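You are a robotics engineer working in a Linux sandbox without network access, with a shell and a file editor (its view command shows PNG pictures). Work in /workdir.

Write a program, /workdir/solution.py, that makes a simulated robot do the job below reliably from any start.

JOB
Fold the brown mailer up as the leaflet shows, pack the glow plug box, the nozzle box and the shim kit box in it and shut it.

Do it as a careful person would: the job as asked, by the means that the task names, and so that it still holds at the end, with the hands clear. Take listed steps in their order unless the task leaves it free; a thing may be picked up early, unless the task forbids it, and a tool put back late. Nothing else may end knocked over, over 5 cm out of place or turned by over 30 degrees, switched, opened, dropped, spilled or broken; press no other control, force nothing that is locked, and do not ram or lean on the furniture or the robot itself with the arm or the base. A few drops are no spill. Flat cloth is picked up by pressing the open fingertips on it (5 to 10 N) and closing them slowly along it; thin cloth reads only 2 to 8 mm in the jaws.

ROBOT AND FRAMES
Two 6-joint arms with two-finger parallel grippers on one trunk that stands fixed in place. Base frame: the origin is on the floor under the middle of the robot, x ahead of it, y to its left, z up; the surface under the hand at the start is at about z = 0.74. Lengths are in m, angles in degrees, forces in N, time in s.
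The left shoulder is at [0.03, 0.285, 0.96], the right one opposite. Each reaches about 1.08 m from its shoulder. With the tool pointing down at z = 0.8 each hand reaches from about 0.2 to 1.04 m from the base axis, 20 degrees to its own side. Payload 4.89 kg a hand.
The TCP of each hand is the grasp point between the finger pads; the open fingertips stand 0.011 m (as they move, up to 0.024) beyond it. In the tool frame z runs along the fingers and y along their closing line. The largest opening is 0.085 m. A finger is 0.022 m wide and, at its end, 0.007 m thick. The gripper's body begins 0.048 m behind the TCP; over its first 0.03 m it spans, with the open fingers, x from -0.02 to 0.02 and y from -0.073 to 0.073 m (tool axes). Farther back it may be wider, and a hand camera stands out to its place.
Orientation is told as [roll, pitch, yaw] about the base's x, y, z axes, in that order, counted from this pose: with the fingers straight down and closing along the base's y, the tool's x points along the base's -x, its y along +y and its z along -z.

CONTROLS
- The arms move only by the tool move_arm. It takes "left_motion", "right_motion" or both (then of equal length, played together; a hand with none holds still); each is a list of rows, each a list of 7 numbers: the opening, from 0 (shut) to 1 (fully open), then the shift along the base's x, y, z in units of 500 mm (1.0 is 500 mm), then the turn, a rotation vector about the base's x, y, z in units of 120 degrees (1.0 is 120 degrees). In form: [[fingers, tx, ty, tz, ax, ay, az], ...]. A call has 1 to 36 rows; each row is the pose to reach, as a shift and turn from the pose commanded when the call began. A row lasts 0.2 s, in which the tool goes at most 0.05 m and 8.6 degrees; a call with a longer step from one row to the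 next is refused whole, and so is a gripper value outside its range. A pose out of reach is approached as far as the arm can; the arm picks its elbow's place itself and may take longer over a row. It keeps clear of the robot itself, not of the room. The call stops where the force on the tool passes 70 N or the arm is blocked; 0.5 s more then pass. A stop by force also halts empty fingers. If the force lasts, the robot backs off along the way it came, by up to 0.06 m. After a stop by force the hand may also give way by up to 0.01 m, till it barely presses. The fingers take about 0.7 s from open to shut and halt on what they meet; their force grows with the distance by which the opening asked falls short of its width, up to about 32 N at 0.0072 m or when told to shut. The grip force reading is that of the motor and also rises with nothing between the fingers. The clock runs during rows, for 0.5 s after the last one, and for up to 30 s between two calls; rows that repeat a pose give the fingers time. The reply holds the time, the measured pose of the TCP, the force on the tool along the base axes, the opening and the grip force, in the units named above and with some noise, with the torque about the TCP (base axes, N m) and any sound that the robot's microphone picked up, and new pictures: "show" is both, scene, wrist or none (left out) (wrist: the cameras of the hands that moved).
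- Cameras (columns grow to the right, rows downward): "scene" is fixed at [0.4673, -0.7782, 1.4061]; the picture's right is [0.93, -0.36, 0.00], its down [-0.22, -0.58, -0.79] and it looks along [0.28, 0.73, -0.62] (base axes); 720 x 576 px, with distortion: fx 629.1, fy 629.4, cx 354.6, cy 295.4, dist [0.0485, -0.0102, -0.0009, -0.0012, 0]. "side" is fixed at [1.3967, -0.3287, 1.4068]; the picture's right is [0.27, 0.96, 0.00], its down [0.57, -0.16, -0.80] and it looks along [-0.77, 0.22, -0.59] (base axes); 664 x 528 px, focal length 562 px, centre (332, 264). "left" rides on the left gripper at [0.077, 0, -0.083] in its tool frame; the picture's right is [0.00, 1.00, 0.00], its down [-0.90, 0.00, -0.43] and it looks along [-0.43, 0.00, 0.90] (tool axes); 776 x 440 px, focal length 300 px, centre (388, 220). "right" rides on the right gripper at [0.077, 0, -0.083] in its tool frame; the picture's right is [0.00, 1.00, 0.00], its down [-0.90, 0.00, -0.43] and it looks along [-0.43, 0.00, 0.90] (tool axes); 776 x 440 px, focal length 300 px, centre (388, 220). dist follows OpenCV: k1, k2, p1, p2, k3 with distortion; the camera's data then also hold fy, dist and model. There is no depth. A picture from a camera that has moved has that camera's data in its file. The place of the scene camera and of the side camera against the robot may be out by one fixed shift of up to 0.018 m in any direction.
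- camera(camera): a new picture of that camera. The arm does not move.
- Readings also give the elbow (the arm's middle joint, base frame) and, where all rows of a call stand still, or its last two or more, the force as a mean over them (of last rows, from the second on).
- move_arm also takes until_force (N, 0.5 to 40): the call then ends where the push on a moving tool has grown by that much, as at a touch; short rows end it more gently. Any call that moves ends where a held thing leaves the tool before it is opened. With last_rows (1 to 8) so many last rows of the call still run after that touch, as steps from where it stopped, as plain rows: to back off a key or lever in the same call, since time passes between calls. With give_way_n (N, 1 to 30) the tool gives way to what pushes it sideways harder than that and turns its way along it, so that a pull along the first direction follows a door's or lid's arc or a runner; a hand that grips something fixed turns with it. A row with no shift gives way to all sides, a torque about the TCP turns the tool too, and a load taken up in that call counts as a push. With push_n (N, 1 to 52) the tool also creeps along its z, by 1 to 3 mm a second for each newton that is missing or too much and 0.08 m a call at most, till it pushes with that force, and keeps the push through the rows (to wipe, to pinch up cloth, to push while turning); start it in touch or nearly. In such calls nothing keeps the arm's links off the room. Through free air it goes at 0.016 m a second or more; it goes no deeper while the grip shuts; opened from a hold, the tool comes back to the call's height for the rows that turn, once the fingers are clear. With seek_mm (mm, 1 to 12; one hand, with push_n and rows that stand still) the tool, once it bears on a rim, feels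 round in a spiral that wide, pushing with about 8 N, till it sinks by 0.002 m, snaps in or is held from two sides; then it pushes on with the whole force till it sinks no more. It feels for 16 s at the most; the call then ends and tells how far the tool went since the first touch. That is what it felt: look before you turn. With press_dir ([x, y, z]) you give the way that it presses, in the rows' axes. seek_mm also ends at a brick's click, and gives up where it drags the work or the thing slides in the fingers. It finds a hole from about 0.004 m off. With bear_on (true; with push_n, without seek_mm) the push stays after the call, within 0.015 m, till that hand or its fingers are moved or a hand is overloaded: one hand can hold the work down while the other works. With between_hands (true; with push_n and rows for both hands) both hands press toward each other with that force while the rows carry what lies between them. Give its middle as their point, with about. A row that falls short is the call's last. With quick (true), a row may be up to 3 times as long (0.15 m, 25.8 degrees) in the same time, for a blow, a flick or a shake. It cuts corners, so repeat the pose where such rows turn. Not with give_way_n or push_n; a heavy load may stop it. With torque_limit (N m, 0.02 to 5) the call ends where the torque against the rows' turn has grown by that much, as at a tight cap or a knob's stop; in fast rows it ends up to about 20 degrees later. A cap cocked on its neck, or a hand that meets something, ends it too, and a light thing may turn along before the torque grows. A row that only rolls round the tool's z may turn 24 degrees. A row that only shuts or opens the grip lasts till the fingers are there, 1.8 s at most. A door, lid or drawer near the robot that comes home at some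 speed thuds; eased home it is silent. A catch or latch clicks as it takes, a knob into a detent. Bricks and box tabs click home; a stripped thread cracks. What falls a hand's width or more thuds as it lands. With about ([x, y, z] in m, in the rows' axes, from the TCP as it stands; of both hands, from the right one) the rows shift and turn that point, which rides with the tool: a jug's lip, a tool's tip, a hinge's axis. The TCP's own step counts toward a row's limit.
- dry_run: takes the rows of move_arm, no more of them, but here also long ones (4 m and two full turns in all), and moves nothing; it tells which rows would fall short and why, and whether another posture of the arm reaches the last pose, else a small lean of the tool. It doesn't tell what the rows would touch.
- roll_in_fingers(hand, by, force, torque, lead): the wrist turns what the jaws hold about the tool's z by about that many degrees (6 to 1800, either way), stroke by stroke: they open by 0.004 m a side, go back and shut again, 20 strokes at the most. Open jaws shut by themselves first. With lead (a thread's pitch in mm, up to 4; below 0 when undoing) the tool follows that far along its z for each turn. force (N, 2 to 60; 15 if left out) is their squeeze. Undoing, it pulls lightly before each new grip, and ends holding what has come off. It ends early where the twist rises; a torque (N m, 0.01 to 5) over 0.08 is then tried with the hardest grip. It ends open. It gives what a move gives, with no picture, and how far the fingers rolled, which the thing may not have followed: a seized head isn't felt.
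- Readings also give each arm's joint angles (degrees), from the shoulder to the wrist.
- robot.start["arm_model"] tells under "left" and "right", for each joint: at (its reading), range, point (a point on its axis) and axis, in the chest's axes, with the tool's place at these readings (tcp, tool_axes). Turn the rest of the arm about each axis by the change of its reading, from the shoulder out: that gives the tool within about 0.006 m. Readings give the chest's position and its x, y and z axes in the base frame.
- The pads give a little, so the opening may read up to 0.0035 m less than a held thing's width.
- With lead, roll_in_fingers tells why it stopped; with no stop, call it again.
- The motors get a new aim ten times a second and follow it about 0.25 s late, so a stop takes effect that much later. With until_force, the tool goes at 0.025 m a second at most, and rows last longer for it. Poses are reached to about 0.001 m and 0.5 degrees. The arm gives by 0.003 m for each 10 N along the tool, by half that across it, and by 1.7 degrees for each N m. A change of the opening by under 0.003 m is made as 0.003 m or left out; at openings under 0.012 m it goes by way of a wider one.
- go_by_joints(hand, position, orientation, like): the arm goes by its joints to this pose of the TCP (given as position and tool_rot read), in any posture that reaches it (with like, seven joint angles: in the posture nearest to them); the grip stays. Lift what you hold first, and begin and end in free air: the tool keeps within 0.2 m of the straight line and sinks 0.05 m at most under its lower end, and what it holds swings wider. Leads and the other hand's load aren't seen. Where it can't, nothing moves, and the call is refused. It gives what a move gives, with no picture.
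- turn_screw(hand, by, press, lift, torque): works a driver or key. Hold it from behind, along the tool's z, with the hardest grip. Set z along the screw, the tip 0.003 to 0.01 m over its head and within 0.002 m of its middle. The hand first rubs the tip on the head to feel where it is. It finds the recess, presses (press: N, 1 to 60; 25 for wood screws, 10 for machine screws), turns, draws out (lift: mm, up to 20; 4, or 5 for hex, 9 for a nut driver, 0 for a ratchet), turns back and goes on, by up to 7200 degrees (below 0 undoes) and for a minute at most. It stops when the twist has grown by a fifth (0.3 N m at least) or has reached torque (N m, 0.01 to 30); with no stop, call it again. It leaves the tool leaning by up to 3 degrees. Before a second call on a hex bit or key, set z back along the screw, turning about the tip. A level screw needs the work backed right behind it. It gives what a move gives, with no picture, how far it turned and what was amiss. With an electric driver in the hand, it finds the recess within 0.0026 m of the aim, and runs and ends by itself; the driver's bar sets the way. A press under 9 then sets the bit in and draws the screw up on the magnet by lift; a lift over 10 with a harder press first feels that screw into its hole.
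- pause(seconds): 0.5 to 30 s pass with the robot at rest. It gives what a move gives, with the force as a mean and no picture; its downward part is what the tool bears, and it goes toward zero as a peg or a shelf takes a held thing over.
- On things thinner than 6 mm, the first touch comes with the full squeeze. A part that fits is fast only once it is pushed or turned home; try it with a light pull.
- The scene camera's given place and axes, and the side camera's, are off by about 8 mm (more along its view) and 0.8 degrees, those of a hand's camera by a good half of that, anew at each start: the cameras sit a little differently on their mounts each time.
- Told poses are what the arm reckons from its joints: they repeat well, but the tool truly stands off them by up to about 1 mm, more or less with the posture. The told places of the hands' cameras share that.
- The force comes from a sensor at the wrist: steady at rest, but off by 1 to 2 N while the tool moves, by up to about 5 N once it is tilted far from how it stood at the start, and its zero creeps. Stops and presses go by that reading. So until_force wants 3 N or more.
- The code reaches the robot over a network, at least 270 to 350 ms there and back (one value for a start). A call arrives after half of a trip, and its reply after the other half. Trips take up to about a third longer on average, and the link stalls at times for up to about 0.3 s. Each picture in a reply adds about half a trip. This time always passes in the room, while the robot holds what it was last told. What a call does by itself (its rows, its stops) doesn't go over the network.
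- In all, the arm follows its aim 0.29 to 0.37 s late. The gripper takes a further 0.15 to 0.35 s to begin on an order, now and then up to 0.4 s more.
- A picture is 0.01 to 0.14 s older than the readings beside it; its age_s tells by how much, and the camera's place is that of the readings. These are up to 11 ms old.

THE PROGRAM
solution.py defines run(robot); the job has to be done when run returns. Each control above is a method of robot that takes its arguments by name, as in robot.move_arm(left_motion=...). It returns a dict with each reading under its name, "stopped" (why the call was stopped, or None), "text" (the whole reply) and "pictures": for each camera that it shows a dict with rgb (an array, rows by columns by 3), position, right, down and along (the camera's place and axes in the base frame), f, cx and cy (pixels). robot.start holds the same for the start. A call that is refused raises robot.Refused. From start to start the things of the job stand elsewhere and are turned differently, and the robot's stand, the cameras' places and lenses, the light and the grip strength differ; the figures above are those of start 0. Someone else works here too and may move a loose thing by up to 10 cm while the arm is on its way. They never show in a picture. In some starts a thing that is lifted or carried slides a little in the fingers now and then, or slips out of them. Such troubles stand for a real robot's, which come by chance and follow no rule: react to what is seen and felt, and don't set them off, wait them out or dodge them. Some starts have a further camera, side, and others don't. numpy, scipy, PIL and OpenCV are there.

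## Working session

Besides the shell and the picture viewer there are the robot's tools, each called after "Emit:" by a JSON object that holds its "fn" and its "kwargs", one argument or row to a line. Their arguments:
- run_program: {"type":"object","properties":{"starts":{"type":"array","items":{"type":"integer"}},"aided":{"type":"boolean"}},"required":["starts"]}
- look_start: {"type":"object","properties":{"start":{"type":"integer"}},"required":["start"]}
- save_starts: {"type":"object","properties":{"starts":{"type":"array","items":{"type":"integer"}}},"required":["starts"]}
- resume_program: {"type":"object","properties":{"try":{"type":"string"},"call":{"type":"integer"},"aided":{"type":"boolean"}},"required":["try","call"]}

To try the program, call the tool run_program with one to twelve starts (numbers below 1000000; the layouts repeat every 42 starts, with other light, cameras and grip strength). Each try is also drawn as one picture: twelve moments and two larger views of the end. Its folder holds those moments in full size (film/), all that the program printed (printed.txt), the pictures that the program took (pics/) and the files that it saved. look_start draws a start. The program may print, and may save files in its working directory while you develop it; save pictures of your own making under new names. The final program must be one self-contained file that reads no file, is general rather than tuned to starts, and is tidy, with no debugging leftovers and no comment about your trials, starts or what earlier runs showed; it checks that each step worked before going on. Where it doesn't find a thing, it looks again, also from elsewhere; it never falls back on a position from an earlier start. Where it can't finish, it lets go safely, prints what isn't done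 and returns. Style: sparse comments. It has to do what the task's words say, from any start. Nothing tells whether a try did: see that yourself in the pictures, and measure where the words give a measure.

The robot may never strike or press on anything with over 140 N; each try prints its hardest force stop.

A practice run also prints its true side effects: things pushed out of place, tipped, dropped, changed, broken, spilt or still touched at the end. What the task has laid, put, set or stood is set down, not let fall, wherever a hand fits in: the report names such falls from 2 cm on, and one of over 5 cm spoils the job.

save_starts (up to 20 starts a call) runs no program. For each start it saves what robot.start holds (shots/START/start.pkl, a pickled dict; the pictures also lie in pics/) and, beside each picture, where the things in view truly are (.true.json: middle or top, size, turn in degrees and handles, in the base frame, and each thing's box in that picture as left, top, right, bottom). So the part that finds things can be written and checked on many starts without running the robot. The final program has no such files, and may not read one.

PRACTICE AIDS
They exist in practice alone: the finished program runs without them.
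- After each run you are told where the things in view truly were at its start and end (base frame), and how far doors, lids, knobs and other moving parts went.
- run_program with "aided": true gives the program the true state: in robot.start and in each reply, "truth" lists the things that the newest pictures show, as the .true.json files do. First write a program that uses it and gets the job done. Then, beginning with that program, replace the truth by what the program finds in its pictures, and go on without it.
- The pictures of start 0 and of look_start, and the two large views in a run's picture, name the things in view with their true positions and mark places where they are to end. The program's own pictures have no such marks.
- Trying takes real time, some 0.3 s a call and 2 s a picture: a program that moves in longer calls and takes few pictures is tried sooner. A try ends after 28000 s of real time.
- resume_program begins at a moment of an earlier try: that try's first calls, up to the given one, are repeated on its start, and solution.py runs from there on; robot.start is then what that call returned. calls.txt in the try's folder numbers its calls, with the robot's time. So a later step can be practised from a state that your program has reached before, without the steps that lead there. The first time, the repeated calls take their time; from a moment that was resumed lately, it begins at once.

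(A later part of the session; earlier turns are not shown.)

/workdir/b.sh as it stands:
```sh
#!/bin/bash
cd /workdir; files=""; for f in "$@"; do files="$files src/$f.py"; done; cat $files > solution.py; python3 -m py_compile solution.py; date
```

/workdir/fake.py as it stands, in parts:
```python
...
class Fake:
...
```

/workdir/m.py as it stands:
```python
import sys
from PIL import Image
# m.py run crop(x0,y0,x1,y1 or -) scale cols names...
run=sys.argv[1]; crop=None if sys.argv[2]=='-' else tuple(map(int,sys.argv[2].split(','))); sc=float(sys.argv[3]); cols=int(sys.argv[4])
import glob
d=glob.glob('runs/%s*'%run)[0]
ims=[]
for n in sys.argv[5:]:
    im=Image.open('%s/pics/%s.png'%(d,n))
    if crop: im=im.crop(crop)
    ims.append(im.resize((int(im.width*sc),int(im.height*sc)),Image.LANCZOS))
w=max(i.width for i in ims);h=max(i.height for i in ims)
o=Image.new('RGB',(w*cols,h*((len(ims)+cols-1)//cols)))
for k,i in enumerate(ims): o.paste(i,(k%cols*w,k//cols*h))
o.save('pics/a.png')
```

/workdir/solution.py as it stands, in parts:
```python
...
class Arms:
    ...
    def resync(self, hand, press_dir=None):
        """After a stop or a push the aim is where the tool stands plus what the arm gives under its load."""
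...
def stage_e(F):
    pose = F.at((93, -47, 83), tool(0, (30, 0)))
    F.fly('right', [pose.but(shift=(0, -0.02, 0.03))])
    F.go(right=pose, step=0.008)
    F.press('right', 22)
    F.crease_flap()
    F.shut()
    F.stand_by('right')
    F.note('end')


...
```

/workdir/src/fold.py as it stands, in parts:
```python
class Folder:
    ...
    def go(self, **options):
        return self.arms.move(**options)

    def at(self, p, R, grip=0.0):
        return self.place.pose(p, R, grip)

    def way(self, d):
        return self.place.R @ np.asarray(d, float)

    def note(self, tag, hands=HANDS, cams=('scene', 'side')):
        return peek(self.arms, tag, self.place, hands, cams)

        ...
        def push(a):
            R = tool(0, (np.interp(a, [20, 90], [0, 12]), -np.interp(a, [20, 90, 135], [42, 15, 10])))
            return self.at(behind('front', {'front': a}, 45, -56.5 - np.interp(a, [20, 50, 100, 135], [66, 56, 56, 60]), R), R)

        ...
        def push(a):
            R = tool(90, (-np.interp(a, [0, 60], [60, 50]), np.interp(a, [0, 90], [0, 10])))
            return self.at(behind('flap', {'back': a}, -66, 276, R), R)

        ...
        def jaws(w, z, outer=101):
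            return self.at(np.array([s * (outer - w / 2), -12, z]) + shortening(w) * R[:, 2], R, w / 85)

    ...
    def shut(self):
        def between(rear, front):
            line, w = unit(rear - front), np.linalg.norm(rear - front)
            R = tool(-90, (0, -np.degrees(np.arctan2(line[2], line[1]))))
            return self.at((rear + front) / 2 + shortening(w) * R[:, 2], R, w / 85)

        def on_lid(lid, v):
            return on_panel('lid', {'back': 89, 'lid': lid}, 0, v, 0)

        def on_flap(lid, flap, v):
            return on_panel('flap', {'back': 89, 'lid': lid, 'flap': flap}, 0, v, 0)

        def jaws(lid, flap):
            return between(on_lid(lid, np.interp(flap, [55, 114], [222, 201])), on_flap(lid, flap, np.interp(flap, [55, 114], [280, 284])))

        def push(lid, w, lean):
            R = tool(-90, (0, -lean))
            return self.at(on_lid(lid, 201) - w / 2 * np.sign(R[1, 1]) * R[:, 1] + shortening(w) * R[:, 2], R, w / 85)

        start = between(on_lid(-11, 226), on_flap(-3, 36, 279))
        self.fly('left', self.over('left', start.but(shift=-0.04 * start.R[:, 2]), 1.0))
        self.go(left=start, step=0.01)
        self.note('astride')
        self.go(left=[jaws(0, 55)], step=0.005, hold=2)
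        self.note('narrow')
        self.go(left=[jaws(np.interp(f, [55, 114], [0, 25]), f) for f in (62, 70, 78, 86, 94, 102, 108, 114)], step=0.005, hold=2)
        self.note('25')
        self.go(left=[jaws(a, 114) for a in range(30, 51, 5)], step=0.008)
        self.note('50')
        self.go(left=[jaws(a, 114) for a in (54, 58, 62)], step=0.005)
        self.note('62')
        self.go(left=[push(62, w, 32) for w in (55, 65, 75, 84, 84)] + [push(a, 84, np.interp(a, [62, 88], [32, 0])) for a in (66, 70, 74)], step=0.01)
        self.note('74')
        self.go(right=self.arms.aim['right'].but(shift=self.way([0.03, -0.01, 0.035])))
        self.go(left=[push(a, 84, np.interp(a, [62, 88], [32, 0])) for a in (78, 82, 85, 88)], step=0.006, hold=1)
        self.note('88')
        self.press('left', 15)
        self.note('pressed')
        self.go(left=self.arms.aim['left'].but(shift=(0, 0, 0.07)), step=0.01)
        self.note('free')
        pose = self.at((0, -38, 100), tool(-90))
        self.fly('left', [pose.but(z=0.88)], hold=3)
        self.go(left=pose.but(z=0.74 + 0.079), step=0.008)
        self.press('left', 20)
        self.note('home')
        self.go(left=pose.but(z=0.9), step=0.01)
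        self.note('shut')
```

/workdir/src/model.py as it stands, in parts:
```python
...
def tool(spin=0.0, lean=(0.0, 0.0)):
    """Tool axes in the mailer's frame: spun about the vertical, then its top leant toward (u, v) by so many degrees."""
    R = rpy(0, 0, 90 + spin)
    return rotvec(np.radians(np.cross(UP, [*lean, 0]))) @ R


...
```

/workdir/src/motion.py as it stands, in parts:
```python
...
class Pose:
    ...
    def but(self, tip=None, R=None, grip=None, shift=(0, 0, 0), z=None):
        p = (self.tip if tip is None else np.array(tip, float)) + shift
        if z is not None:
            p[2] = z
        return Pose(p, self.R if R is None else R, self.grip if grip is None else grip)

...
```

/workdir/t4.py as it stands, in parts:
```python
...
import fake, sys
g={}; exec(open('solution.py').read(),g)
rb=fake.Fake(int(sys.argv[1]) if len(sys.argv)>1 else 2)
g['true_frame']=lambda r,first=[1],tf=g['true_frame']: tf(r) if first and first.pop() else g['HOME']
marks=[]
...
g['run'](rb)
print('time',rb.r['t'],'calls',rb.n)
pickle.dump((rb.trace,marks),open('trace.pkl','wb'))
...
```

```bash
cd /workdir && cut -c1-260 runs/030_start2/log.txt; ls runs/030_start2/pics | grep png | tail -24 | tr '\n' ' '; tail -46 runs/030_start2/calls.txt | tr '\n' ';'
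```

```text
   settle left [-16.1   0.1  46.3]
   settle left [-16.2   0.8  45.1]
astride t=591 L[ -0.4  41.6 234.3] F[ 1.2  0.  -0.6] w60.2 R[ 93.  -47.6  76.1] F[-0.2  2.4 22.7] w0.0
     || F=90 B=89 lid=-4 flap=52 Ltop=92 Lwing=94 Rbe=90 Rout=90 Rtop=94 Rin=86 Rwing=92 | M [0.625, 0.108, 0.742] -91 t0
narrow t=595 L[ -1.2  25.2 229.5] F[ 0.4 -0.2 -0.9] w53.1 R[ 93.  -47.6  76.1] F[ 0.1  2.5 22.5] w0.0
     || F=90 B=89 lid=-4 flap=52 Ltop=92 Lwing=94 Rbe=90 Rout=90 Rtop=94 Rin=86 Rwing=92 | M [0.625, 0.108, 0.742] -91 t0
25 t=601 L[ -0.9  -8.5 190.4] F[-0.5  1.1  1.4] w47.7 R[ 93.1 -47.7  76.1] F[-0.2  2.7 22.5] w0.0
     || F=90 B=90 lid=2 flap=65 Ltop=92 Lwing=94 Rbe=90 Rout=90 Rtop=94 Rin=86 Rwing=92 | M [0.625, 0.108, 0.741] -91 t0
50 t=605 L[ -1.3 -31.8 166.4] F[-0.4  2.4  1.4] w47.7 R[ 93.1 -47.8  76.1] F[-0.1  2.7 22.6] w0.0
     || F=90 B=91 lid=12 flap=72 Ltop=92 Lwing=94 Rbe=90 Rout=90 Rtop=94 Rin=86 Rwing=92 | M [0.625, 0.108, 0.741] -91 t0
62 t=608 L[ -1.5 -39.1 151.3] F[-1.9  2.1  1.3] w47.7 R[ 93.1 -47.8  76.1] F[-0.2  2.2 22.8] w0.0
     || F=90 B=91 lid=17 flap=79 Ltop=92 Lwing=94 Rbe=90 Rout=90 Rtop=94 Rin=86 Rwing=92 | M [0.625, 0.108, 0.741] -91 t0
74 t=611 L[ -0.8 -62.5 127.9] F[0.2 1.3 1.5] w84.8 R[ 93.1 -47.8  76.1] F[ 0.2  2.8 22.2] w0.0
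     || F=90 lid=16 flap=86 Lfe=90 Ltop=92 Lwing=94 Rbe=90 Rout=90 Rtop=94 Rin=86 Rwing=92 | M [0.625, 0.108, 0.741] -91 t0
88 t=615 L[ -0.8 -69.5 120.4] F[-0.   0.2  2. ] w84.8 R[123.1 -60.2 101.4] F[-0.2  0.4 -0.1] w0.0
     || F=90 lid=17 flap=102 Lfe=90 Ltop=92 Lwing=94 Rbe=90 Rout=90 Rtop=94 Rin=86 Rwing=92 | M [0.625, 0.108, 0.741] -91 t0
pressed t=619 L[ -0.6 -74.2  96.9] F[-0.8  1.  -0.1] w84.5 R[123.1 -60.2 101.3] F[-0.1  0.3 -0.3] w0.0
     || F=90 lid=4 flap=60 Lfe=90 Ltop=92 Lwing=94 Rbe=90 Rout=90 Rtop=94 Rin=86 Rwing=92 | M [0.625, 0.108, 0.741] -91 t0
free t=622 L[ -0.7 -77.6 152.5] F[-0.5  0.8 -0.3] w84.5 R[123.1 -60.2 101.3] F[-0.2  0.3 -0.3] w0.0
     || F=90 lid=4 flap=60 Lfe=90 Ltop=92 Lwing=94 Rbe=90 Rout=90 Rtop=94 Rin=86 Rwing=92 | M [0.625, 0.108, 0.741] -91 t0
   settle left [ -3.9  -0.1 -13.8]
home t=631 L[ -0.2 -42.9  52.9] F[-0.6  2.   4. ] w0.0 R[123.1 -60.3 101.3] F[-0.2  0.1  0.2] w0.0
     || F=88 B=89 lid=7 flap=145 Lfe=90 Lout=90 Ltop=92 Lin=87 Rout=90 Rtop=94 Rin=86 Rwing=92 | M [0.624, 0.108, 0.741] -91 t0
shut t=635 L[  0.2 -41.5 146.1] F[-0.2  0.1 -0.5] w0.0 R[123.1 -60.2 101.3] F[-0.2 -0.   0.1] w0.0
     || F=89 B=88 lid=-2 flap=64 Lfe=90 Ltop=92 Lwing=94 Rbe=90 Rout=90 Rtop=93 Rin=86 Rwing=92 | M [0.625, 0.107, 0.741] -90 t0
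end t=638 L[  0.2 -41.5 146.2] F[-0.3 -0.   0.3] w0.0 R[229.9 -70.6 152. ] F[-0.6 -0.3 -0.4] w0.0
     || F=89 B=88 lid=-2 flap=65 Lfe=90 Ltop=92 Lin=87 Lwing=94 Rtop=93 Rin=86 Rwing=92 | M [0.625, 0.107, 0.741] -90 t0
331_side.png 333_scene.png 334_side.png 336_scene.png 337_side.png 339_scene.png 340_side.png 342_scene.png 343_side.png 345_scene.png 346_side.png 349_scene.png 350_side.png 352_scene.png 353_side.png 355_scene.png 356_side.png 361_scene.png 362_side.png 364_scene.png 365_side.png 368_scene.png 369_side.png 370_left.png 277 583.1 s move_arm;278 587.1 s move_arm;279 588.2 s move_arm;280 589.3 s move_arm;281 591.0 s move_arm;282 591.3 s camera;283 591.8 s camera;284 594.6 s move_arm;285 594.9 s camera;286 595.4 s camera;287 600.9 s move_arm;288 601.1 s camera;289 601.6 s camera;290 604.6 s move_arm;291 604.9 s camera;292 605.4 s camera;293 607.6 s move_arm;294 607.9 s camera;295 608.4 s camera;296 611.0 s move_arm;297 611.3 s camera;298 611.8 s camera;299 613.2 s move_arm;300 615.1 s move_arm;301 615.5 s camera;302 615.9 s camera;303 618.6 s move_arm;304 618.9 s camera;305 619.3 s camera;306 621.8 s move_arm;307 622.0 s camera;308 622.5 s camera;309 624.8 s move_arm;310 626.1 s move_arm;311 628.6 s move_arm;312 631.1 s move_arm;313 631.4 s camera;314 631.8 s camera;315 635.1 s move_arm;316 635.4 s camera;317 635.8 s camera;318 638.1 s move_arm;319 643.9 s pause;320 644.1 s camera;321 644.6 s camera;322 645.0 s camera;
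```

```bash
cd /workdir
python3 - <<'E'
s=open('src/fold.py').read()
s=s.replace("start = between(on_lid(-11, 226), on_flap(-3, 36, 279))","front = on_flap(-3, 36, 277)\n        start = between(front + [0, 48, -27], front)")
s=s.replace("self.go(left=[jaws(0, 55)], step=0.005, hold=2)","self.go(left=[between(on_lid(-6, 218), on_flap(-6, 76, 282)), jaws(0, 86)], step=0.005, hold=2)")
s=s.replace("[jaws(np.interp(f, [55, 114], [0, 25]), f) for f in (62, 70, 78, 86, 94, 102, 108, 114)]","[jaws(np.interp(f, [86, 114], [0, 25]), f) for f in (92, 98, 104, 109, 114)]")
open('src/fold.py','w').write(s)
E
cat > t5.py <<'E'
# dry-run single Folder methods from given hand poses: python3 t5.py "F.shut()" 
from chk import *
import fake, sys
g={}; exec(open('solution.py').read(),g)
rb=fake.Fake(2)
marks=[]
g['true_frame']=lambda r: g['HOME']
g['peek']=lambda A,tag,*a,**k:(marks.append((rb.n,tag)),{})[1]
g['F']=g['Folder'](g['Arms'](rb),g['HOME'])
exec(sys.argv[1],g)
src=open('t4.py').read()
exec(src[src.index("print('time'"):])
E
./b.sh motion model plan dbg fold res e14 r2; python3 t5.py "F.stand_by('left');F.stand_by('right');stage_e(F)"; rm -f log.txt
```

```text
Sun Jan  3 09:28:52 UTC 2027
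time 66.49999999999999 calls 25
```

```bash
cd /workdir && for l in 30 35 40 45 50; do echo $l; python3 t5.py "F.stand_by('left');F.go(left=F.at((0,60,200),tool(-90,(0,$l))))"; done; rm -f log.txt; cat chk.py | head -70
```

```text
30
time 5.800000000000001 calls 2
35
time 5.800000000000001 calls 2
40
time 6.0 calls 2
45
time 6.0 calls 2
2 12 before   left IK3 left LIM3:3
50
time 6.0 calls 2
2 12 before   left IK22
"""offline clearance / IK check"""
import pickle, numpy as np
exec(open('/workdir/src/motion.py').read()); exec(open('/workdir/src/model.py').read())
from scipy.spatial import cKDTree
np.set_printoptions(precision=1, suppress=True, linewidth=200)
AM = pickle.load(open('/workdir/shots/0/start.pkl','rb'))['arm_model']
J=[0,1,3,4,5,6]
def fk(h,q):
    m=AM[h]; Q=np.eye(3); t=np.zeros(3); pts=[];ax=[]
    for j,a in zip(J,q):
        p=np.array(m['point'][j]);x=np.array(m['axis'][j])
        pts.append(Q@p+t+[0,0,.96]);ax.append(Q@x)
        r=turn(x,a-m['at'][j]); t=Q@(p-r@p)+t; Q=Q@r
    R=Q@np.array(m['tool_axes']).T
    return Q@np.array(m['tcp'])+t+[0,0,.96],R,np.array(pts),np.array(ax)
def ik(h,P):
    m=AM[h]; q=np.array([m['at'][j] for j in J]); p,R,_,_=fk(h,q); P0=Pose(p+TIP*R[:,2],R)
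    for s in list(np.linspace(0,1,15)[1:])+[1]*12:
        T=P0.toward(P,s)
        for _ in range(2):
            p,R,pts,ax=fk(h,q)
            e=np.r_[T.tcp-p,Rot.from_matrix(T.R@R.T).as_rotvec()*0.3]
            Jm=np.vstack([np.cross(ax,p-pts).T,ax.T*0.3])
            q=q+np.degrees(np.linalg.solve(Jm.T@Jm+1e-4*np.eye(6),Jm.T@e))
    return q,np.linalg.norm(e)*1000
def box(x,y,h,st=4):
    g=[np.linspace(a,b,max(2,int(abs(b-a)/st)+1)) for a,b in (x,y,h)]
    return np.stack(np.meshgrid(*g),-1).reshape(-1,3)
def seg(a,b,r,xw):
    o=[]
    for s in np.linspace(0,1,14):
        c=np.array(a)+s*(np.array(b)-a)
        for t in np.arange(0,360,45): 
            for x in (-xw,0,xw): o.append([x,c[0]+r*np.cos(np.radians(t)),c[1]+r*np.sin(np.radians(t))])
    return np.array(o)
def gripper(g):
    w=85*g; s=np.interp(w,[26,51,68,85],[0,3.2,6.3,11.5]); k=w/2
    F={'pad':box((-11,11),(k,k+6),(s,s+38),3),'backing':box((-7.5,7.5),(k+7,k+13),(s+7,s+42),3),
       'link':np.vstack([seg((k+8,s+45),(k+24,s+52),6.5,14),seg((k+24,s+52),(56+.13*w,90+.3*w),6.5,14),seg((k+8,s+45),(13,105),6,19),seg((56+.13*w,90+.3*w),(32,110),6,8)])}
    F={n:np.vstack([p,p*[1,-1,1]]) for n,p in F.items()}
    F['base']=np.vstack([box((-14,14),(-25,25),(75,100)),box((-14,14),(-43,43),(100,130))])
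    F['cyl']=np.array([[39*np.cos(t),39*np.sin(t),h] for t in np.radians(np.arange(0,360,12)) for h in np.arange(128,312,6)])
    F['conn']=box((-58,-32),(-20,20),(112,152)); F['cam']=np.vstack([box((65,103),(-16,16),(112,146)),box((38,70),(-6,6),(135,155))])
    return {n:p*[1,1,-1] for n,p in F.items()}
def caps(a,b,r):
    n=int(np.linalg.norm(b-a)/0.012)+2; d=np.random.RandomState(0).randn(60,3); d/=np.linalg.norm(d,axis=1)[:,None]
    return (np.linspace(a,b,n)[:,None]+r*d).reshape(-1,3)
def body(h,P,M):
    q,e=ik(h,P); _,_,pts,ax=fk(h,q)
    B={n:M.local(P.tip+p@P.R.T/1000) for n,p in gripper(P.grip).items()}
    w3=P.tip-0.266*P.R[:,2]
    B['w2']=M.local(caps(w3,pts[4]+unit(pts[4]-w3)*0.015,0.042)); B['w1']=M.local(caps(pts[4],pts[3],0.042)); B['fore']=M.local(caps(pts[3],pts[2],0.045)); B['_p']=pts
    return B,q,e
def pdist(name,ang,X):
    Q,t=panel_frame(name,ang); L=(X-t)@Q; poly=np.array(PANELS[name][3],float); a=poly; b=np.roll(poly,-1,0); d=b-a
    r=L[:,None,:2]-a; s=np.clip((r*d).sum(-1)/(d*d).sum(-1),0,1); D=np.linalg.norm(r-s[...,None]*d,axis=-1).min(1)
    y=L[:,1:2]; c=((a[:,1]>y)!=(b[:,1]>y))&(L[:,0:1]<d[:,0]*(y-a[:,1])/(d[:,1]+1e-12)+a[:,0]); D[c.sum(1)%2==1]=0
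    return (np.hypot(D,np.abs(L[:,2]-CARD/2))-CARD/2).min()
M0=Place(0.62,0.08,-90)
def check(tag,ang,left=None,right=None,lim=9,M=None):
    M=M or M0; Bs={}; s=tag
    for h,P in (('left',left),('right',right)):
        if P is None: continue
        B,q,e=body(h,P,M); pts=B.pop('_p'); Bs[h]=B
        bad=[f'j{j}' for j,a in zip(J,q) if not AM[h]['range'][j][0]+6<a<AM[h]['range'][j][1]-6]
        s+=f' |{h[0].upper()} el{q[2]:.0f} w{q[4]:.0f} r{q[5]:.0f}'+(f' IKERR{e:.0f}' if e>1 else '')+' w1(%.2f,%.2f,%.2f) el(%.2f,%.2f)'%(*pts[3],*pts[2][:2])+''.join(' LIM'+b for b in bad)
        for n,X in B.items():
            if X[:,2].min()<lim and n not in('pad','backing'): s+=f' {n}/table:{X[:,2].min():.0f}'
            for p in PANELS:
                d=pdist(p,ang,X)
```

Emit:
{"fn": "resume_program", "kwargs": {
  "try": "030_start2",
  "call": 277,
  "aided": true
}}

```text
start 2: the program ran to its end; ended at 645 s after 44 calls; force stops 1, the hardest at 83 N; side effects: pk mailer flap is still touched; picture: runs/031_start2/film.png
truly, at the start (base frame, m): brown mailer middle [0.675, -0.012, 0.741], turned -89.0 degrees; glow plug box middle [0.867, 0.306, 0.748], turned -140.0 degrees; brown mailer inside top [0.679, -0.012, 0.743], turned -89.0 degrees; nozzle box middle [0.775, -0.348, 0.748], turned -82.0 degrees; shim kit box middle [0.614, -0.314, 0.748], turned 80.0 degrees; brown mailer left front ear middle [0.581, 0.106, 0.741], turned to -0.0 degrees (shut 90.0, open 0.0); brown mailer left inner wall middle [0.67, 0.202, 0.741], turned to 0.0 degrees (shut 90.0, open 0.0); brown mailer left wall top middle [0.671, 0.163, 0.741], turned to 0.0 degrees (shut 90.0, open 0.0); brown mailer left outer wall middle [0.672, 0.123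, 0.741], turned to -0.0 degrees (shut 90.0, open 0.0); brown mailer right inner wall middle [0.68, -0.226, 0.741], turned to 0.0 degrees (shut 90.0, open 0.0); brown mailer right wall top middle [0.679, -0.187, 0.741], turned to 0.0 degrees (shut 90.0, open 0.0); brown mailer front wall middle [0.582, -0.014, 0.741], turned to -0.0 degrees (shut 90.0, open 0.0); brown mailer right outer wall middle [0.678, -0.147, 0.741], turned to -0.0 degrees (shut 90.0, open 0.0); brown mailer left back ear middle [0.764, 0.11, 0.741], turned to 0.0 degrees (shut 90.0, open 0.0); brown mailer right front ear middle [0.586, -0.134, 0.741], turned to -0.0 degrees (shut 90.0, open 0.0); brown mailer right back ear middle [0.769, -0.13, 0.741], turned to 0.0 degrees (shut 90.0, open 0.0)
truly, at the end (base frame, m): brown mailer middle [0.611, 0.109, 0.781], turned -91.0 degrees; brown mailer tuck flap middle [0.605, 0.109, 0.892], turned to 2.0 degrees (shut 90.0, open 0.0); brown mailer front wall middle [0.598, 0.109, 0.846], turned to 91.0 degrees (shut 90.0, open 0.0); brown mailer lid middle [0.667, 0.108, 0.83], turned to 91.5 degrees (shut 90.0, open 0.0); brown mailer right front ear middle [0.613, 0.014, 0.827], turned to 89.5 degrees (shut 90.0, open 0.0); brown mailer left front ear middle [0.616, 0.204, 0.827], turned to 89.5 degrees (shut 90.0, open 0.0); brown mailer right wall top middle [0.662, 0.013, 0.832], turned to 93.4 degrees (shut 90.0, open 0.0); brown mailer left wall top middle [0.665, 0.204, 0.832], turned to 92.3 degrees (shut 90.0, open 0.0); brown mailer right lid wing middle [0.646, 0.023, 0.811], turned to 92.3 degrees (shut 90.0, open 0.0); brown mailer left lid wing middle [0.649, 0.194, 0.811], turned to 94.1 degrees (shut 90.0, open 0.0); brown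 mailer left inner wall middle [0.639, 0.2, 0.807], turned to 87.1 degrees (shut 90.0, open 0.0); brown mailer right outer wall middle [0.636, 0.01, 0.807], turned to 89.6 degrees (shut 90.0, open 0.0); brown mailer left outer wall middle [0.639, 0.207, 0.807], turned to 89.6 degrees (shut 90.0, open 0.0); brown mailer back wall middle [0.678, 0.108, 0.766], turned to 87.7 degrees (shut 90.0, open 0.0)
truly, parts that move: brown mailer left front ear turns from 90 (shut) to 0 (open) degrees: -0 at the start, -0 to 89.5 on the way, 89.5 at the end; brown mailer left inner wall turns from 90 (shut) to 0 (open) degrees: 0 at the start, 0 to 87.1 on the way, 87.1 at the end; brown mailer left wall top turns from 90 (shut) to 0 (open) degrees: 0 at the start, 0 to 92.5 on the way, 92.3 at the end; brown mailer left outer wall turns from 90 (shut) to 0 (open) degrees: -0 at the start, -0 to 89.6 on the way, 89.6 at the end; brown mailer right inner wall turns from 90 (shut) to 0 (open) degrees: 0 at the start, 0 to 86 on the way, 86 at the end; brown mailer right wall top turns from 90 (shut) to 0 (open) degrees: 0 at the start, 0 to 93.6 on the way, 93.4 at the end; brown mailer front wall turns from 90 (shut) to 0 (open) degrees: -0 at the start, -0 to 91.1 on the way, 91 at the end; brown mailer right outer wall turns from 90 (shut) to 0 (open) degrees: -0 at the start, -0 to 89.9 on the way, 89.6 at the end
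```

```bash
cd /workdir && cut -c1-260 runs/031_start2/log.txt; ls runs/031_start2/pics | grep png | tail -24 | tr '\n' ' '
```

```text
astride t=588 L[  0.   68.3 200.5] F[ 0.3 -0.3  0.1] w54.1 R[ 93.  -47.6  76.1] F[-0.4  2.5 22.7] w0.0
     || F=90 B=89 lid=-4 flap=52 Ltop=92 Lwing=94 Rfe=90 Rbe=90 Rout=90 Rtop=94 Rin=86 Rwing=92 | M [0.625, 0.108, 0.742] -90 t0
narrow t=592 L[  0.2  36.6 169.9] F[-0.4 -0.4  1.5] w54.4 R[ 93.1 -47.6  76.1] F[-0.4  2.8 22.1] w0.0
     || F=90 B=90 lid=3 flap=76 Lwing=94 Rfe=90 Rbe=90 Rout=90 Rtop=94 Rin=86 Rwing=92 | M [0.625, 0.108, 0.741] -91 t0
25 t=597 L[  0.1   5.4 139.8] F[-1.4 -0.9  3.6] w49.6 R[ 93.1 -47.6  76.1] F[-0.1  2.5 22. ] w0.0
     || F=90 B=91 lid=28 flap=112 Ltop=92 Lwing=94 Rfe=90 Rbe=90 Rout=90 Rtop=94 Rin=86 Rwing=92 | M [0.625, 0.108, 0.741] -91 t0
50 t=602 L[  0.1 -15.4 111.3] F[-0.7  2.7  1.7] w48.3 R[ 93.1 -47.7  76.1] F[-0.5  2.4 22.4] w0.0
     || F=90 B=91 lid=45 flap=116 Ltop=92 Lin=87 Lwing=94 Rfe=90 Rbe=90 Rout=90 Rtop=94 Rin=86 Rwing=92 | M [0.625, 0.108, 0.741] -90 t0
62 t=605 L[ -0.  -22.7  95.6] F[-0.   1.5  3. ] w48.3 R[ 93.1 -47.7  76.1] F[-0.2  2.5 22.3] w0.0
     || F=90 B=91 lid=57 flap=115 Ltop=92 Lin=87 Lwing=94 Rfe=90 Rbe=90 Rout=90 Rtop=94 Rin=86 Rwing=92 | M [0.625, 0.108, 0.741] -90 t0
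74 t=609 L[  0.2 -38.4  86.8] F[-0.5 15.3 18.1] w87.0 R[ 93.3 -48.4  76.3] F[ 1.7  1.5 22.8] w0.0
     || F=89 B=91 lid=53 flap=61 Ltop=92 Lin=87 Lwing=94 Rfe=90 Rbe=90 Rout=90 Rtop=94 Rin=86 Rwing=92 | M [0.623, 0.108, 0.741] -90 t0
   EVENT t=614 L[579.6 108.3 845.3] F[ 0.   1.3 10.6] w86.1 STOP:row 5 (left hand): the force on the tool passed its limit a stops so far: 1, the hardest at 83 N
88 t=614 L[ -0.2 -44.9 105.3] F[-1.3 -0.  10.6] w86.1 R[125.2 -58.4  99.9] F[ 0.8  1.6 -1.3] w0.0 STOP:row 5 (left hand): the force on the tool passed its limit a stops so far: 1, the hardest at 83 N
     || F=90 B=89 lid=38 flap=72 Ltop=92 Lin=87 Lwing=94 Rfe=90 Rbe=90 Rout=90 Rtop=94 Rin=86 Rwing=92 | M [0.598, 0.11, 0.741] -89 t0
pressed t=617 L[ -0.2 -47.5 102.9] F[-3.4 -2.1 14.4] w86.4 R[123.  -60.7 101.5] F[-0.5  0.2  0.4] w0.0 stops so far: 1, the hardest at 83 N
     || F=90 B=88 lid=41 flap=71 Ltop=92 Lin=87 Lwing=94 Rfe=90 Rbe=90 Rout=90 Rtop=94 Rin=86 Rwing=92 | M [0.598, 0.11, 0.742] -89 t0
   EVENT t=620 L[574.9 108.7 876.2] F[ 0.9  0.7 -0.3] w85.1 STOP:row 5 (left hand): the held thing left the tool; the comman stops so far: 1, the hardest at 83 N
free t=620 L[ -0.6 -49.6 136.2] F[-0.7  0.9 -0.3] w85.1 R[123.  -60.3 101.3] F[-0.4  0.3  0.1] w0.0 STOP:row 5 (left hand): the held thing left the tool; the comman stops so far: 1, the hardest at 83 N
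     || F=90 B=91 lid=31 flap=66 Ltop=92 Lin=87 Lwing=94 Rfe=90 Rbe=90 Rout=90 Rtop=94 Rin=86 Rwing=92 | M [0.595, 0.11, 0.741] -89 t0
   settle left [3.3 0.2 4.6]
   settle left [0.9 0.2 4.7]
home t=630 L[ -0.1 -34.7  99.4] F[-3.6 -0.9 20.5] w85.1 R[123.1 -60.8 101.7] F[-0.2  0.5  0.1] w0.0 stops so far: 1, the hardest at 83 N
     || F=91 lid=90 flap=37 Lout=90 Ltop=92 Lin=87 Lwing=94 Rfe=90 Rout=90 Rtop=93 Rin=86 Rwing=92 | M [0.605, 0.11, 0.775] -89 t37
   EVENT t=634 L[586.7 108.3 904. ] F[-0.4  1.4  6.7] w13.4 STOP:row 8 (left hand): the held thing left the tool; the comman stops so far: 1, the hardest at 83 N
shut t=634 L[ -0.2 -37.8 164. ] F[-1.4 -0.4  6.7] w13.4 R[123.  -60.7 101.6] F[0.1 0.2 0.3] w0.0 STOP:row 8 (left hand): the held thing left the tool; the comman stops so far: 1, the hardest at 83 N
     || F=91 lid=92 flap=2 Ltop=92 Lin=87 Lwing=94 Rfe=90 Rbe=90 Rout=90 Rtop=93 Rin=86 Rwing=92 | M [0.611, 0.109, 0.781] -91 t45
end t=637 L[ -0.2 -37.8 164.1] F[-1.4 -0.7  7.3] w13.1 R[229.8 -70.8 151.7] F[-0.4 -0.8 -0.5] w0.0 stops so far: 1, the hardest at 83 N
     || F=91 lid=92 flap=2 Lfe=90 Lout=90 Ltop=92 Lin=87 Lwing=94 Rfe=90 Rout=90 Rtop=93 Rin=86 Rwing=92 | M [0.611, 0.109, 0.781] -91 t45
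329_side.png 331_scene.png 332_side.png 334_scene.png 335_side.png 337_scene.png 338_side.png 340_scene.png 341_side.png 343_scene.png 344_side.png 347_scene.png 348_side.png 350_scene.png 351_side.png 353_scene.png 354_side.png 360_scene.png 361_side.png 363_scene.png 364_side.png 367_scene.png 368_side.png 369_left.png 
```

```bash
cd /workdir && python3 m.py 031 350,170,550,330 3.5 2 340_scene 343_scene; cp pics/a.png pics/b.png; python3 m.py 031 150,240,350,400 3.5 2 341_side 344_side; python3 -c "
from PIL import Image
a=Image.open('pics/b.png');b=Image.open('pics/a.png');o=Image.new('RGB',(a.width,a.height*2));o.paste(a,(0,0));o.paste(b,(0,a.height));o.save('pics/a.png')"; tail -45 runs/031_start2/calls.txt | tr '\n' ';'; ls runs/031_start2/film
```

```text
277 583.1 s move_arm;278 586.4 s move_arm;279 588.1 s move_arm;280 588.4 s camera;281 588.9 s camera;282 592.3 s move_arm;283 592.6 s camera;284 593.1 s camera;285 597.2 s move_arm;286 597.5 s camera;287 597.9 s camera;288 602.3 s move_arm;289 602.6 s camera;290 603.0 s camera;291 605.3 s move_arm;292 605.6 s camera;293 606.1 s camera;294 609.3 s move_arm;295 609.6 s camera;296 610.1 s camera;297 611.7 s move_arm;298 613.7 s move_arm;299 614.0 s camera;300 614.4 s camera;301 617.0 s move_arm;302 617.3 s camera;303 617.8 s camera;304 619.5 s move_arm;305 619.8 s camera;306 620.3 s camera;307 623.0 s move_arm;308 624.2 s move_arm;309 625.5 s move_arm;310 628.0 s move_arm;311 630.5 s move_arm;312 630.8 s camera;313 631.3 s camera;314 634.4 s move_arm;315 634.6 s camera;316 635.1 s camera;317 637.3 s move_arm;318 643.1 s pause;319 643.4 s camera;320 643.9 s camera;321 644.3 s camera;00_579s.png
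01_588s.png
02_593s.png
03_603s.png
04_606s.png
05_610s.png
06_614s.png
07_617s.png
08_620s.png
09_635s.png
10_643s.png
11_645s.png
```

View /workdir/pics/a.png

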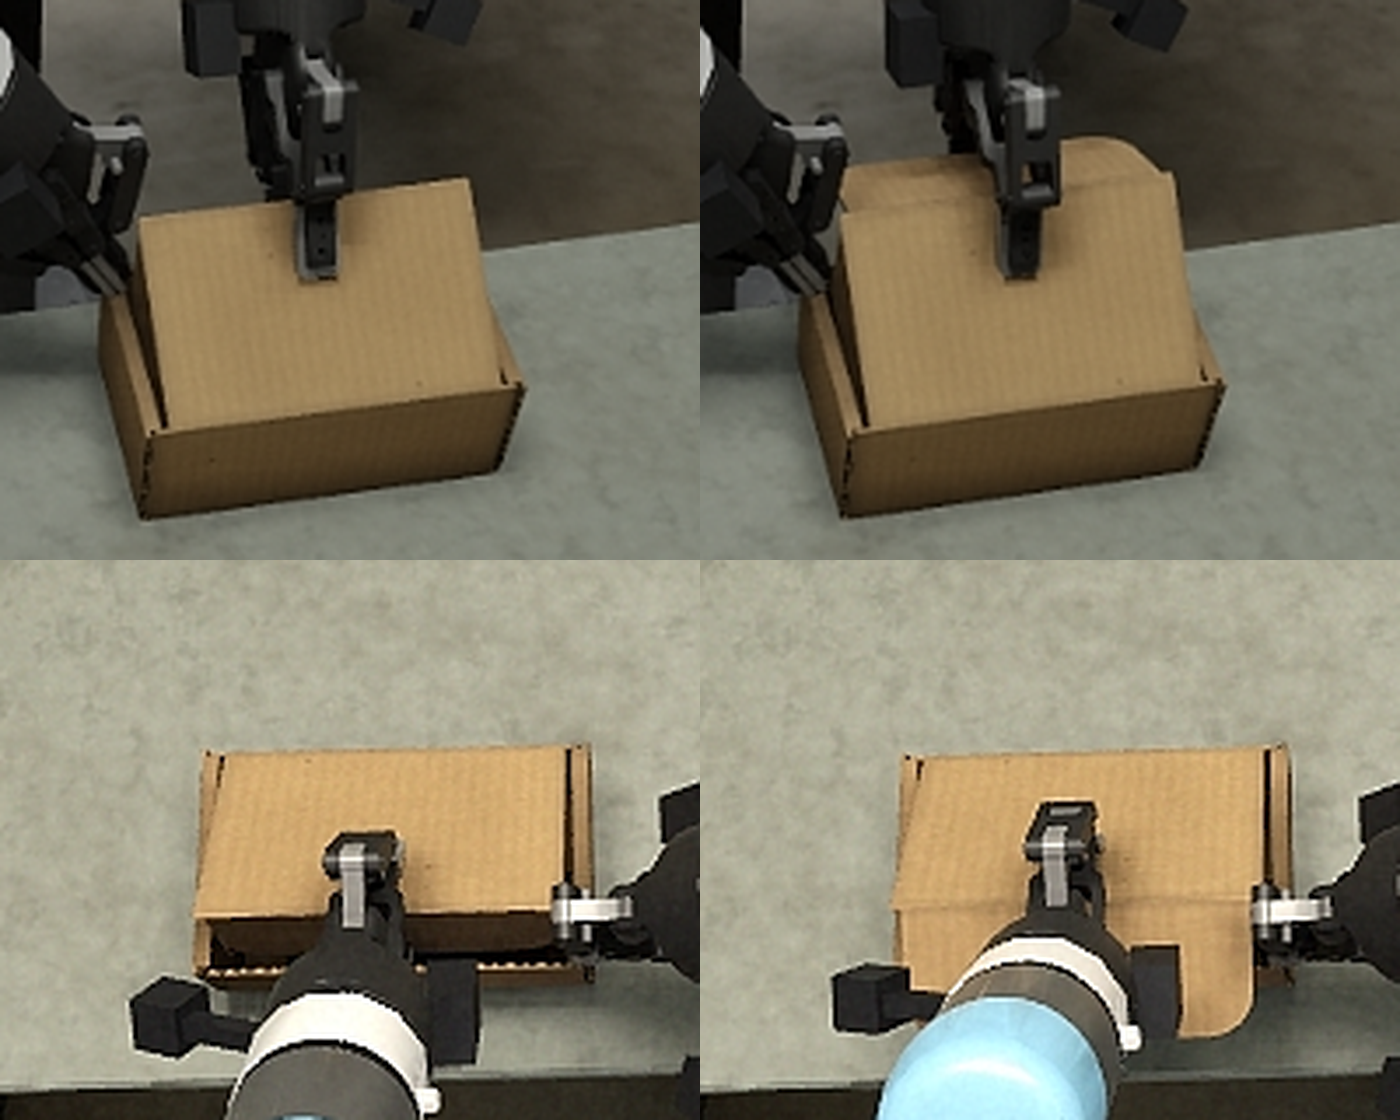

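```bash
cd /workdir
python3 - <<'E'
s=open('src/fold.py').read()
i=s.index("        self.go(left=[jaws(a, 114) for a in (54, 58, 62)]")
j=s.index("        self.note('88')")
s=s[:i]+'''        self.go(left=[between(on_lid(a, 201), on_flap(a, 114, v)) for a, v in ((54, 284), (58, 283), (62, 280), (66, 275))], step=0.005)
        self.note('66')
        self.go(left=[between(on_lid(a, 201), np.array([0, v, z])) for a, v, z in ((70, -54, 85), (75, -60, 85), (79, -65, 83))], step=0.005)
        self.note('79')
        self.go(right=self.arms.aim['right'].but(shift=self.way([0.03, -0.01, 0.035])))
        self.go(left=[between(on_lid(a, 201), np.array([0, v, z])) for a, v, z in ((84, -68, 80), (90, -69, 77))], step=0.005, hold=1)
'''+s[j:]
i=s.index("        def push(lid, w, lean):")
j=s.index("        front = on_flap(-3, 36, 277)")
s=s[:i]+s[j:]
i=s.index("        pose = self.at((0, -38, 100), tool(-90))")
s=s[:i]
open('src/fold.py','w').write(s)
E
./b.sh motion model plan dbg fold res e14 r2; python3 t5.py "F.stand_by('left');F.stand_by('right');stage_e(F)"; rm -f log.txt
```

```text
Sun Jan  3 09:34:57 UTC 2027
time 56.69999999999999 calls 21
```

Emit:
{"fn": "resume_program", "kwargs": {
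  "try": "031_start2",
  "call": 277,
  "aided": true
}}

```text
start 2: the program ran to its end; ended at 629 s after 34 calls; force stops 0; side effects: none; picture: runs/032_start2/film.png
truly, at the start (base frame, m): brown mailer middle [0.675, -0.012, 0.741], turned -89.0 degrees; glow plug box middle [0.867, 0.306, 0.748], turned -140.0 degrees; brown mailer inside top [0.679, -0.012, 0.743], turned -89.0 degrees; nozzle box middle [0.775, -0.348, 0.748], turned -82.0 degrees; shim kit box middle [0.614, -0.314, 0.748], turned 80.0 degrees; brown mailer left front ear middle [0.581, 0.106, 0.741], turned to -0.0 degrees (shut 90.0, open 0.0); brown mailer left inner wall middle [0.67, 0.202, 0.741], turned to 0.0 degrees (shut 90.0, open 0.0); brown mailer left wall top middle [0.671, 0.163, 0.741], turned to 0.0 degrees (shut 90.0, open 0.0); brown mailer left outer wall middle [0.672, 0.123, 0.741], turned to -0.0 degrees (shut 90.0, open 0.0); brown mailer right inner wall middle [0.68, -0.226, 0.741], turned to 0.0 degrees (shut 90.0, open 0.0); brown mailer right wall top middle [0.679, -0.187, 0.741], turned to 0.0 degrees (shut 90.0, open 0.0); brown mailer front wall middle [0.582, -0.014, 0.741], turned to -0.0 degrees (shut 90.0, open 0.0); brown mailer right outer wall middle [0.678, -0.147, 0.741], turned to -0.0 degrees (shut 90.0, open 0.0); brown mailer left back ear middle [0.764, 0.11, 0.741], turned to 0.0 degrees (shut 90.0, open 0.0); brown mailer right front ear middle [0.586, -0.134, 0.741], turned to -0.0 degrees (shut 90.0, open 0.0); brown mailer right back ear middle [0.769, -0.13, 0.741], turned to 0.0 degrees (shut 90.0, open 0.0)
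truly, at the end (base frame, m): brown mailer middle [0.625, 0.108, 0.741], turned -91.0 degrees; brown mailer lid middle [0.625, 0.108, 0.812], turned to 91.4 degrees (shut 90.0, open 0.0); brown mailer front wall middle [0.568, 0.108, 0.778], turned to 89.3 degrees (shut 90.0, open 0.0); brown mailer tuck flap middle [0.571, 0.108, 0.777], turned to 88.3 degrees (shut 90.0, open 0.0); brown mailer right wall top middle [0.624, 0.012, 0.814], turned to 93.6 degrees (shut 90.0, open 0.0); brown mailer left wall top middle [0.626, 0.203, 0.814], turned to 92.5 degrees (shut 90.0, open 0.0); brown mailer left lid wing middle [0.627, 0.193, 0.785], turned to 94.3 degrees (shut 90.0, open 0.0); brown mailer right lid wing middle [0.626, 0.022, 0.785], turned to 92.4 degrees (shut 90.0, open 0.0); brown mailer right front ear middle [0.592, 0.013, 0.777], turned to 89.5 degrees (shut 90.0, open 0.0); brown mailer left front ear middle [0.594, 0.203, 0.777], turned to 89.5 degrees (shut 90.0, open 0.0); brown mailer back wall middle [0.68, 0.107, 0.778], turned to 91.0 degrees (shut 90.0, open 0.0); brown mailer right inner wall middle [0.624, 0.016, 0.778], turned to 85.8 degrees (shut 90.0, open 0.0); brown mailer left inner wall middle [0.626, 0.199, 0.778], turned to 86.9 degrees (shut 90.0, open 0.0); brown mailer right outer wall middle [0.624, 0.009, 0.778], turned to 89.6 degrees (shut 90.0, open 0.0); brown mailer left outer wall middle [0.626, 0.206, 0.778], turned to 89.6 degrees (shut 90.0, open 0.0)
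truly, parts that move: brown mailer left front ear turns from 90 (shut) to 0 (open) degrees: -0 at the start, -0 to 89.5 on the way, 89.5 at the end; brown mailer left inner wall turns from 90 (shut) to 0 (open) degrees: 0 at the start, 0 to 86.9 on the way, 86.9 at the end; brown mailer left wall top turns from 90 (shut) to 0 (open) degrees: 0 at the start, 0 to 92.5 on the way, 92.5 at the end; brown mailer left outer wall turns from 90 (shut) to 0 (open) degrees: -0 at the start, -0 to 89.6 on the way, 89.6 at the end; brown mailer right inner wall turns from 90 (shut) to 0 (open) degrees: 0 at the start, 0 to 85.8 on the way, 85.8 at the end; brown mailer right wall top turns from 90 (shut) to 0 (open) degrees: 0 at the start, 0 to 93.6 on the way, 93.6 at the end; brown mailer front wall turns from 90 (shut) to 0 (open) degrees: -0 at the start, -0 to 89.7 on the way, 89.3 at the end; brown mailer right outer wall turns from 90 (shut) to 0 (open) degrees: -0 at the start, -0 to 89.9 on the way, 89.6 at the end
```

```bash
cd /workdir && cut -c1-260 runs/032_start2/log.txt
cp src/fold.py src/fold_v1.py; cp src/e14.py src/e14_v1.py
```

```text
astride t=588 L[  0.   68.3 200.5] F[ 0.3 -0.3  0.1] w54.1 R[ 93.  -47.6  76.1] F[-0.4  2.5 22.7] w0.0
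     || F=90 B=89 lid=-4 flap=52 Ltop=92 Lwing=94 Rfe=90 Rbe=90 Rout=90 Rtop=94 Rin=86 Rwing=92 | M [0.625, 0.108, 0.742] -90 t0
narrow t=592 L[  0.2  36.6 169.9] F[-0.4 -0.4  1.5] w54.4 R[ 93.1 -47.6  76.1] F[-0.4  2.8 22.1] w0.0
     || F=90 B=90 lid=3 flap=76 Lwing=94 Rfe=90 Rbe=90 Rout=90 Rtop=94 Rin=86 Rwing=92 | M [0.625, 0.108, 0.741] -91 t0
25 t=597 L[  0.2   5.2 139.9] F[-1.8 -1.3  4.4] w49.6 R[ 93.1 -47.6  76.1] F[-0.4  2.6 22.5] w0.0
     || F=90 B=91 lid=28 flap=111 Ltop=92 Lwing=94 Rfe=90 Rbe=90 Rout=90 Rtop=94 Rin=86 Rwing=92 | M [0.625, 0.108, 0.741] -91 t0
50 t=602 L[  0.3 -16.6 111.8] F[-0.   1.   3.5] w48.3 R[ 93.1 -47.7  76.1] F[-0.3  2.5 22.1] w0.0
     || F=90 B=91 lid=45 flap=114 Ltop=92 Lin=87 Lwing=94 Rfe=90 Rbe=90 Rout=90 Rtop=94 Rin=86 Rwing=92 | M [0.625, 0.108, 0.741] -91 t0
   EVENT t=605 L[598.2 107.7 835.9] F[-1.6  0.4  1.4] w43.2 STOP:row 6 (left hand): the held thing left the tool; the comman
66 t=605 L[  0.3 -26.3  95.9] F[-0.4 -1.6  1.4] w43.2 R[ 93.1 -47.7  76.1] F[-0.6  2.  22.5] w0.0 STOP:row 6 (left hand): the held thing left the tool; the comman
     || F=90 B=91 lid=61 flap=112 Ltop=92 Lin=87 Lwing=94 Rfe=90 Rbe=90 Rout=90 Rtop=94 Rin=86 Rwing=92 | M [0.625, 0.108, 0.741] -91 t0
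79 t=608 L[ -0.1 -36.   84.5] F[0.2 1.9 2.5] w54.1 R[ 93.1 -47.7  76.1] F[-0.2  2.6 22. ] w0.0
     || F=89 B=91 lid=74 flap=102 Ltop=92 Lin=87 Lwing=94 Rfe=90 Rbe=90 Rout=90 Rtop=94 Rin=86 Rwing=94 | M [0.625, 0.108, 0.741] -91 t0
88 t=612 L[ -0.3 -40.   73.9] F[-0.4  0.8  2.5] w54.1 R[123.1 -60.3 101.3] F[-0.3  0.2  0.4] w0.0
     || F=89 B=91 lid=86 flap=93 Lout=90 Ltop=92 Lin=87 Lwing=94 Rfe=90 Rout=90 Rtop=94 Rin=86 Rwing=92 | M [0.625, 0.108, 0.741] -91 t0
pressed t=616 L[ -0.5 -40.6  67. ] F[-2.6  2.5 14. ] w55.0 R[123.2 -60.4 101.4] F[-0.1 -0.1  0.4] w0.0
     || F=89 B=91 lid=91 flap=88 Lout=90 Ltop=92 Lin=87 Lwing=94 Rfe=90 Rout=90 Rtop=94 Rin=86 Rwing=92 | M [0.625, 0.108, 0.741] -91 t0
free t=619 L[ -0.2 -42.9 130.8] F[-0.   1.1 -0.1] w53.8 R[123.2 -60.2 101.2] F[-0.2  0.3  0.3] w0.0
     || F=89 B=91 lid=91 flap=88 Ltop=92 Lin=87 Lwing=94 Rfe=90 Rbe=90 Rout=90 Rtop=94 Rin=86 Rwing=92 | M [0.625, 0.108, 0.741] -91 t0
end t=622 L[ -0.2 -42.9 130.7] F[-0.2  1.2 -0.1] w53.8 R[230.2 -70.3 151.8] F[-0.7 -0.1 -0.5] w0.0
     || F=89 B=91 lid=91 flap=88 Lfe=90 Lout=90 Ltop=92 Lin=87 Lwing=94 Rfe=90 Rout=90 Rtop=94 Rin=86 Rwing=92 | M [0.625, 0.108, 0.741] -91 t0
```

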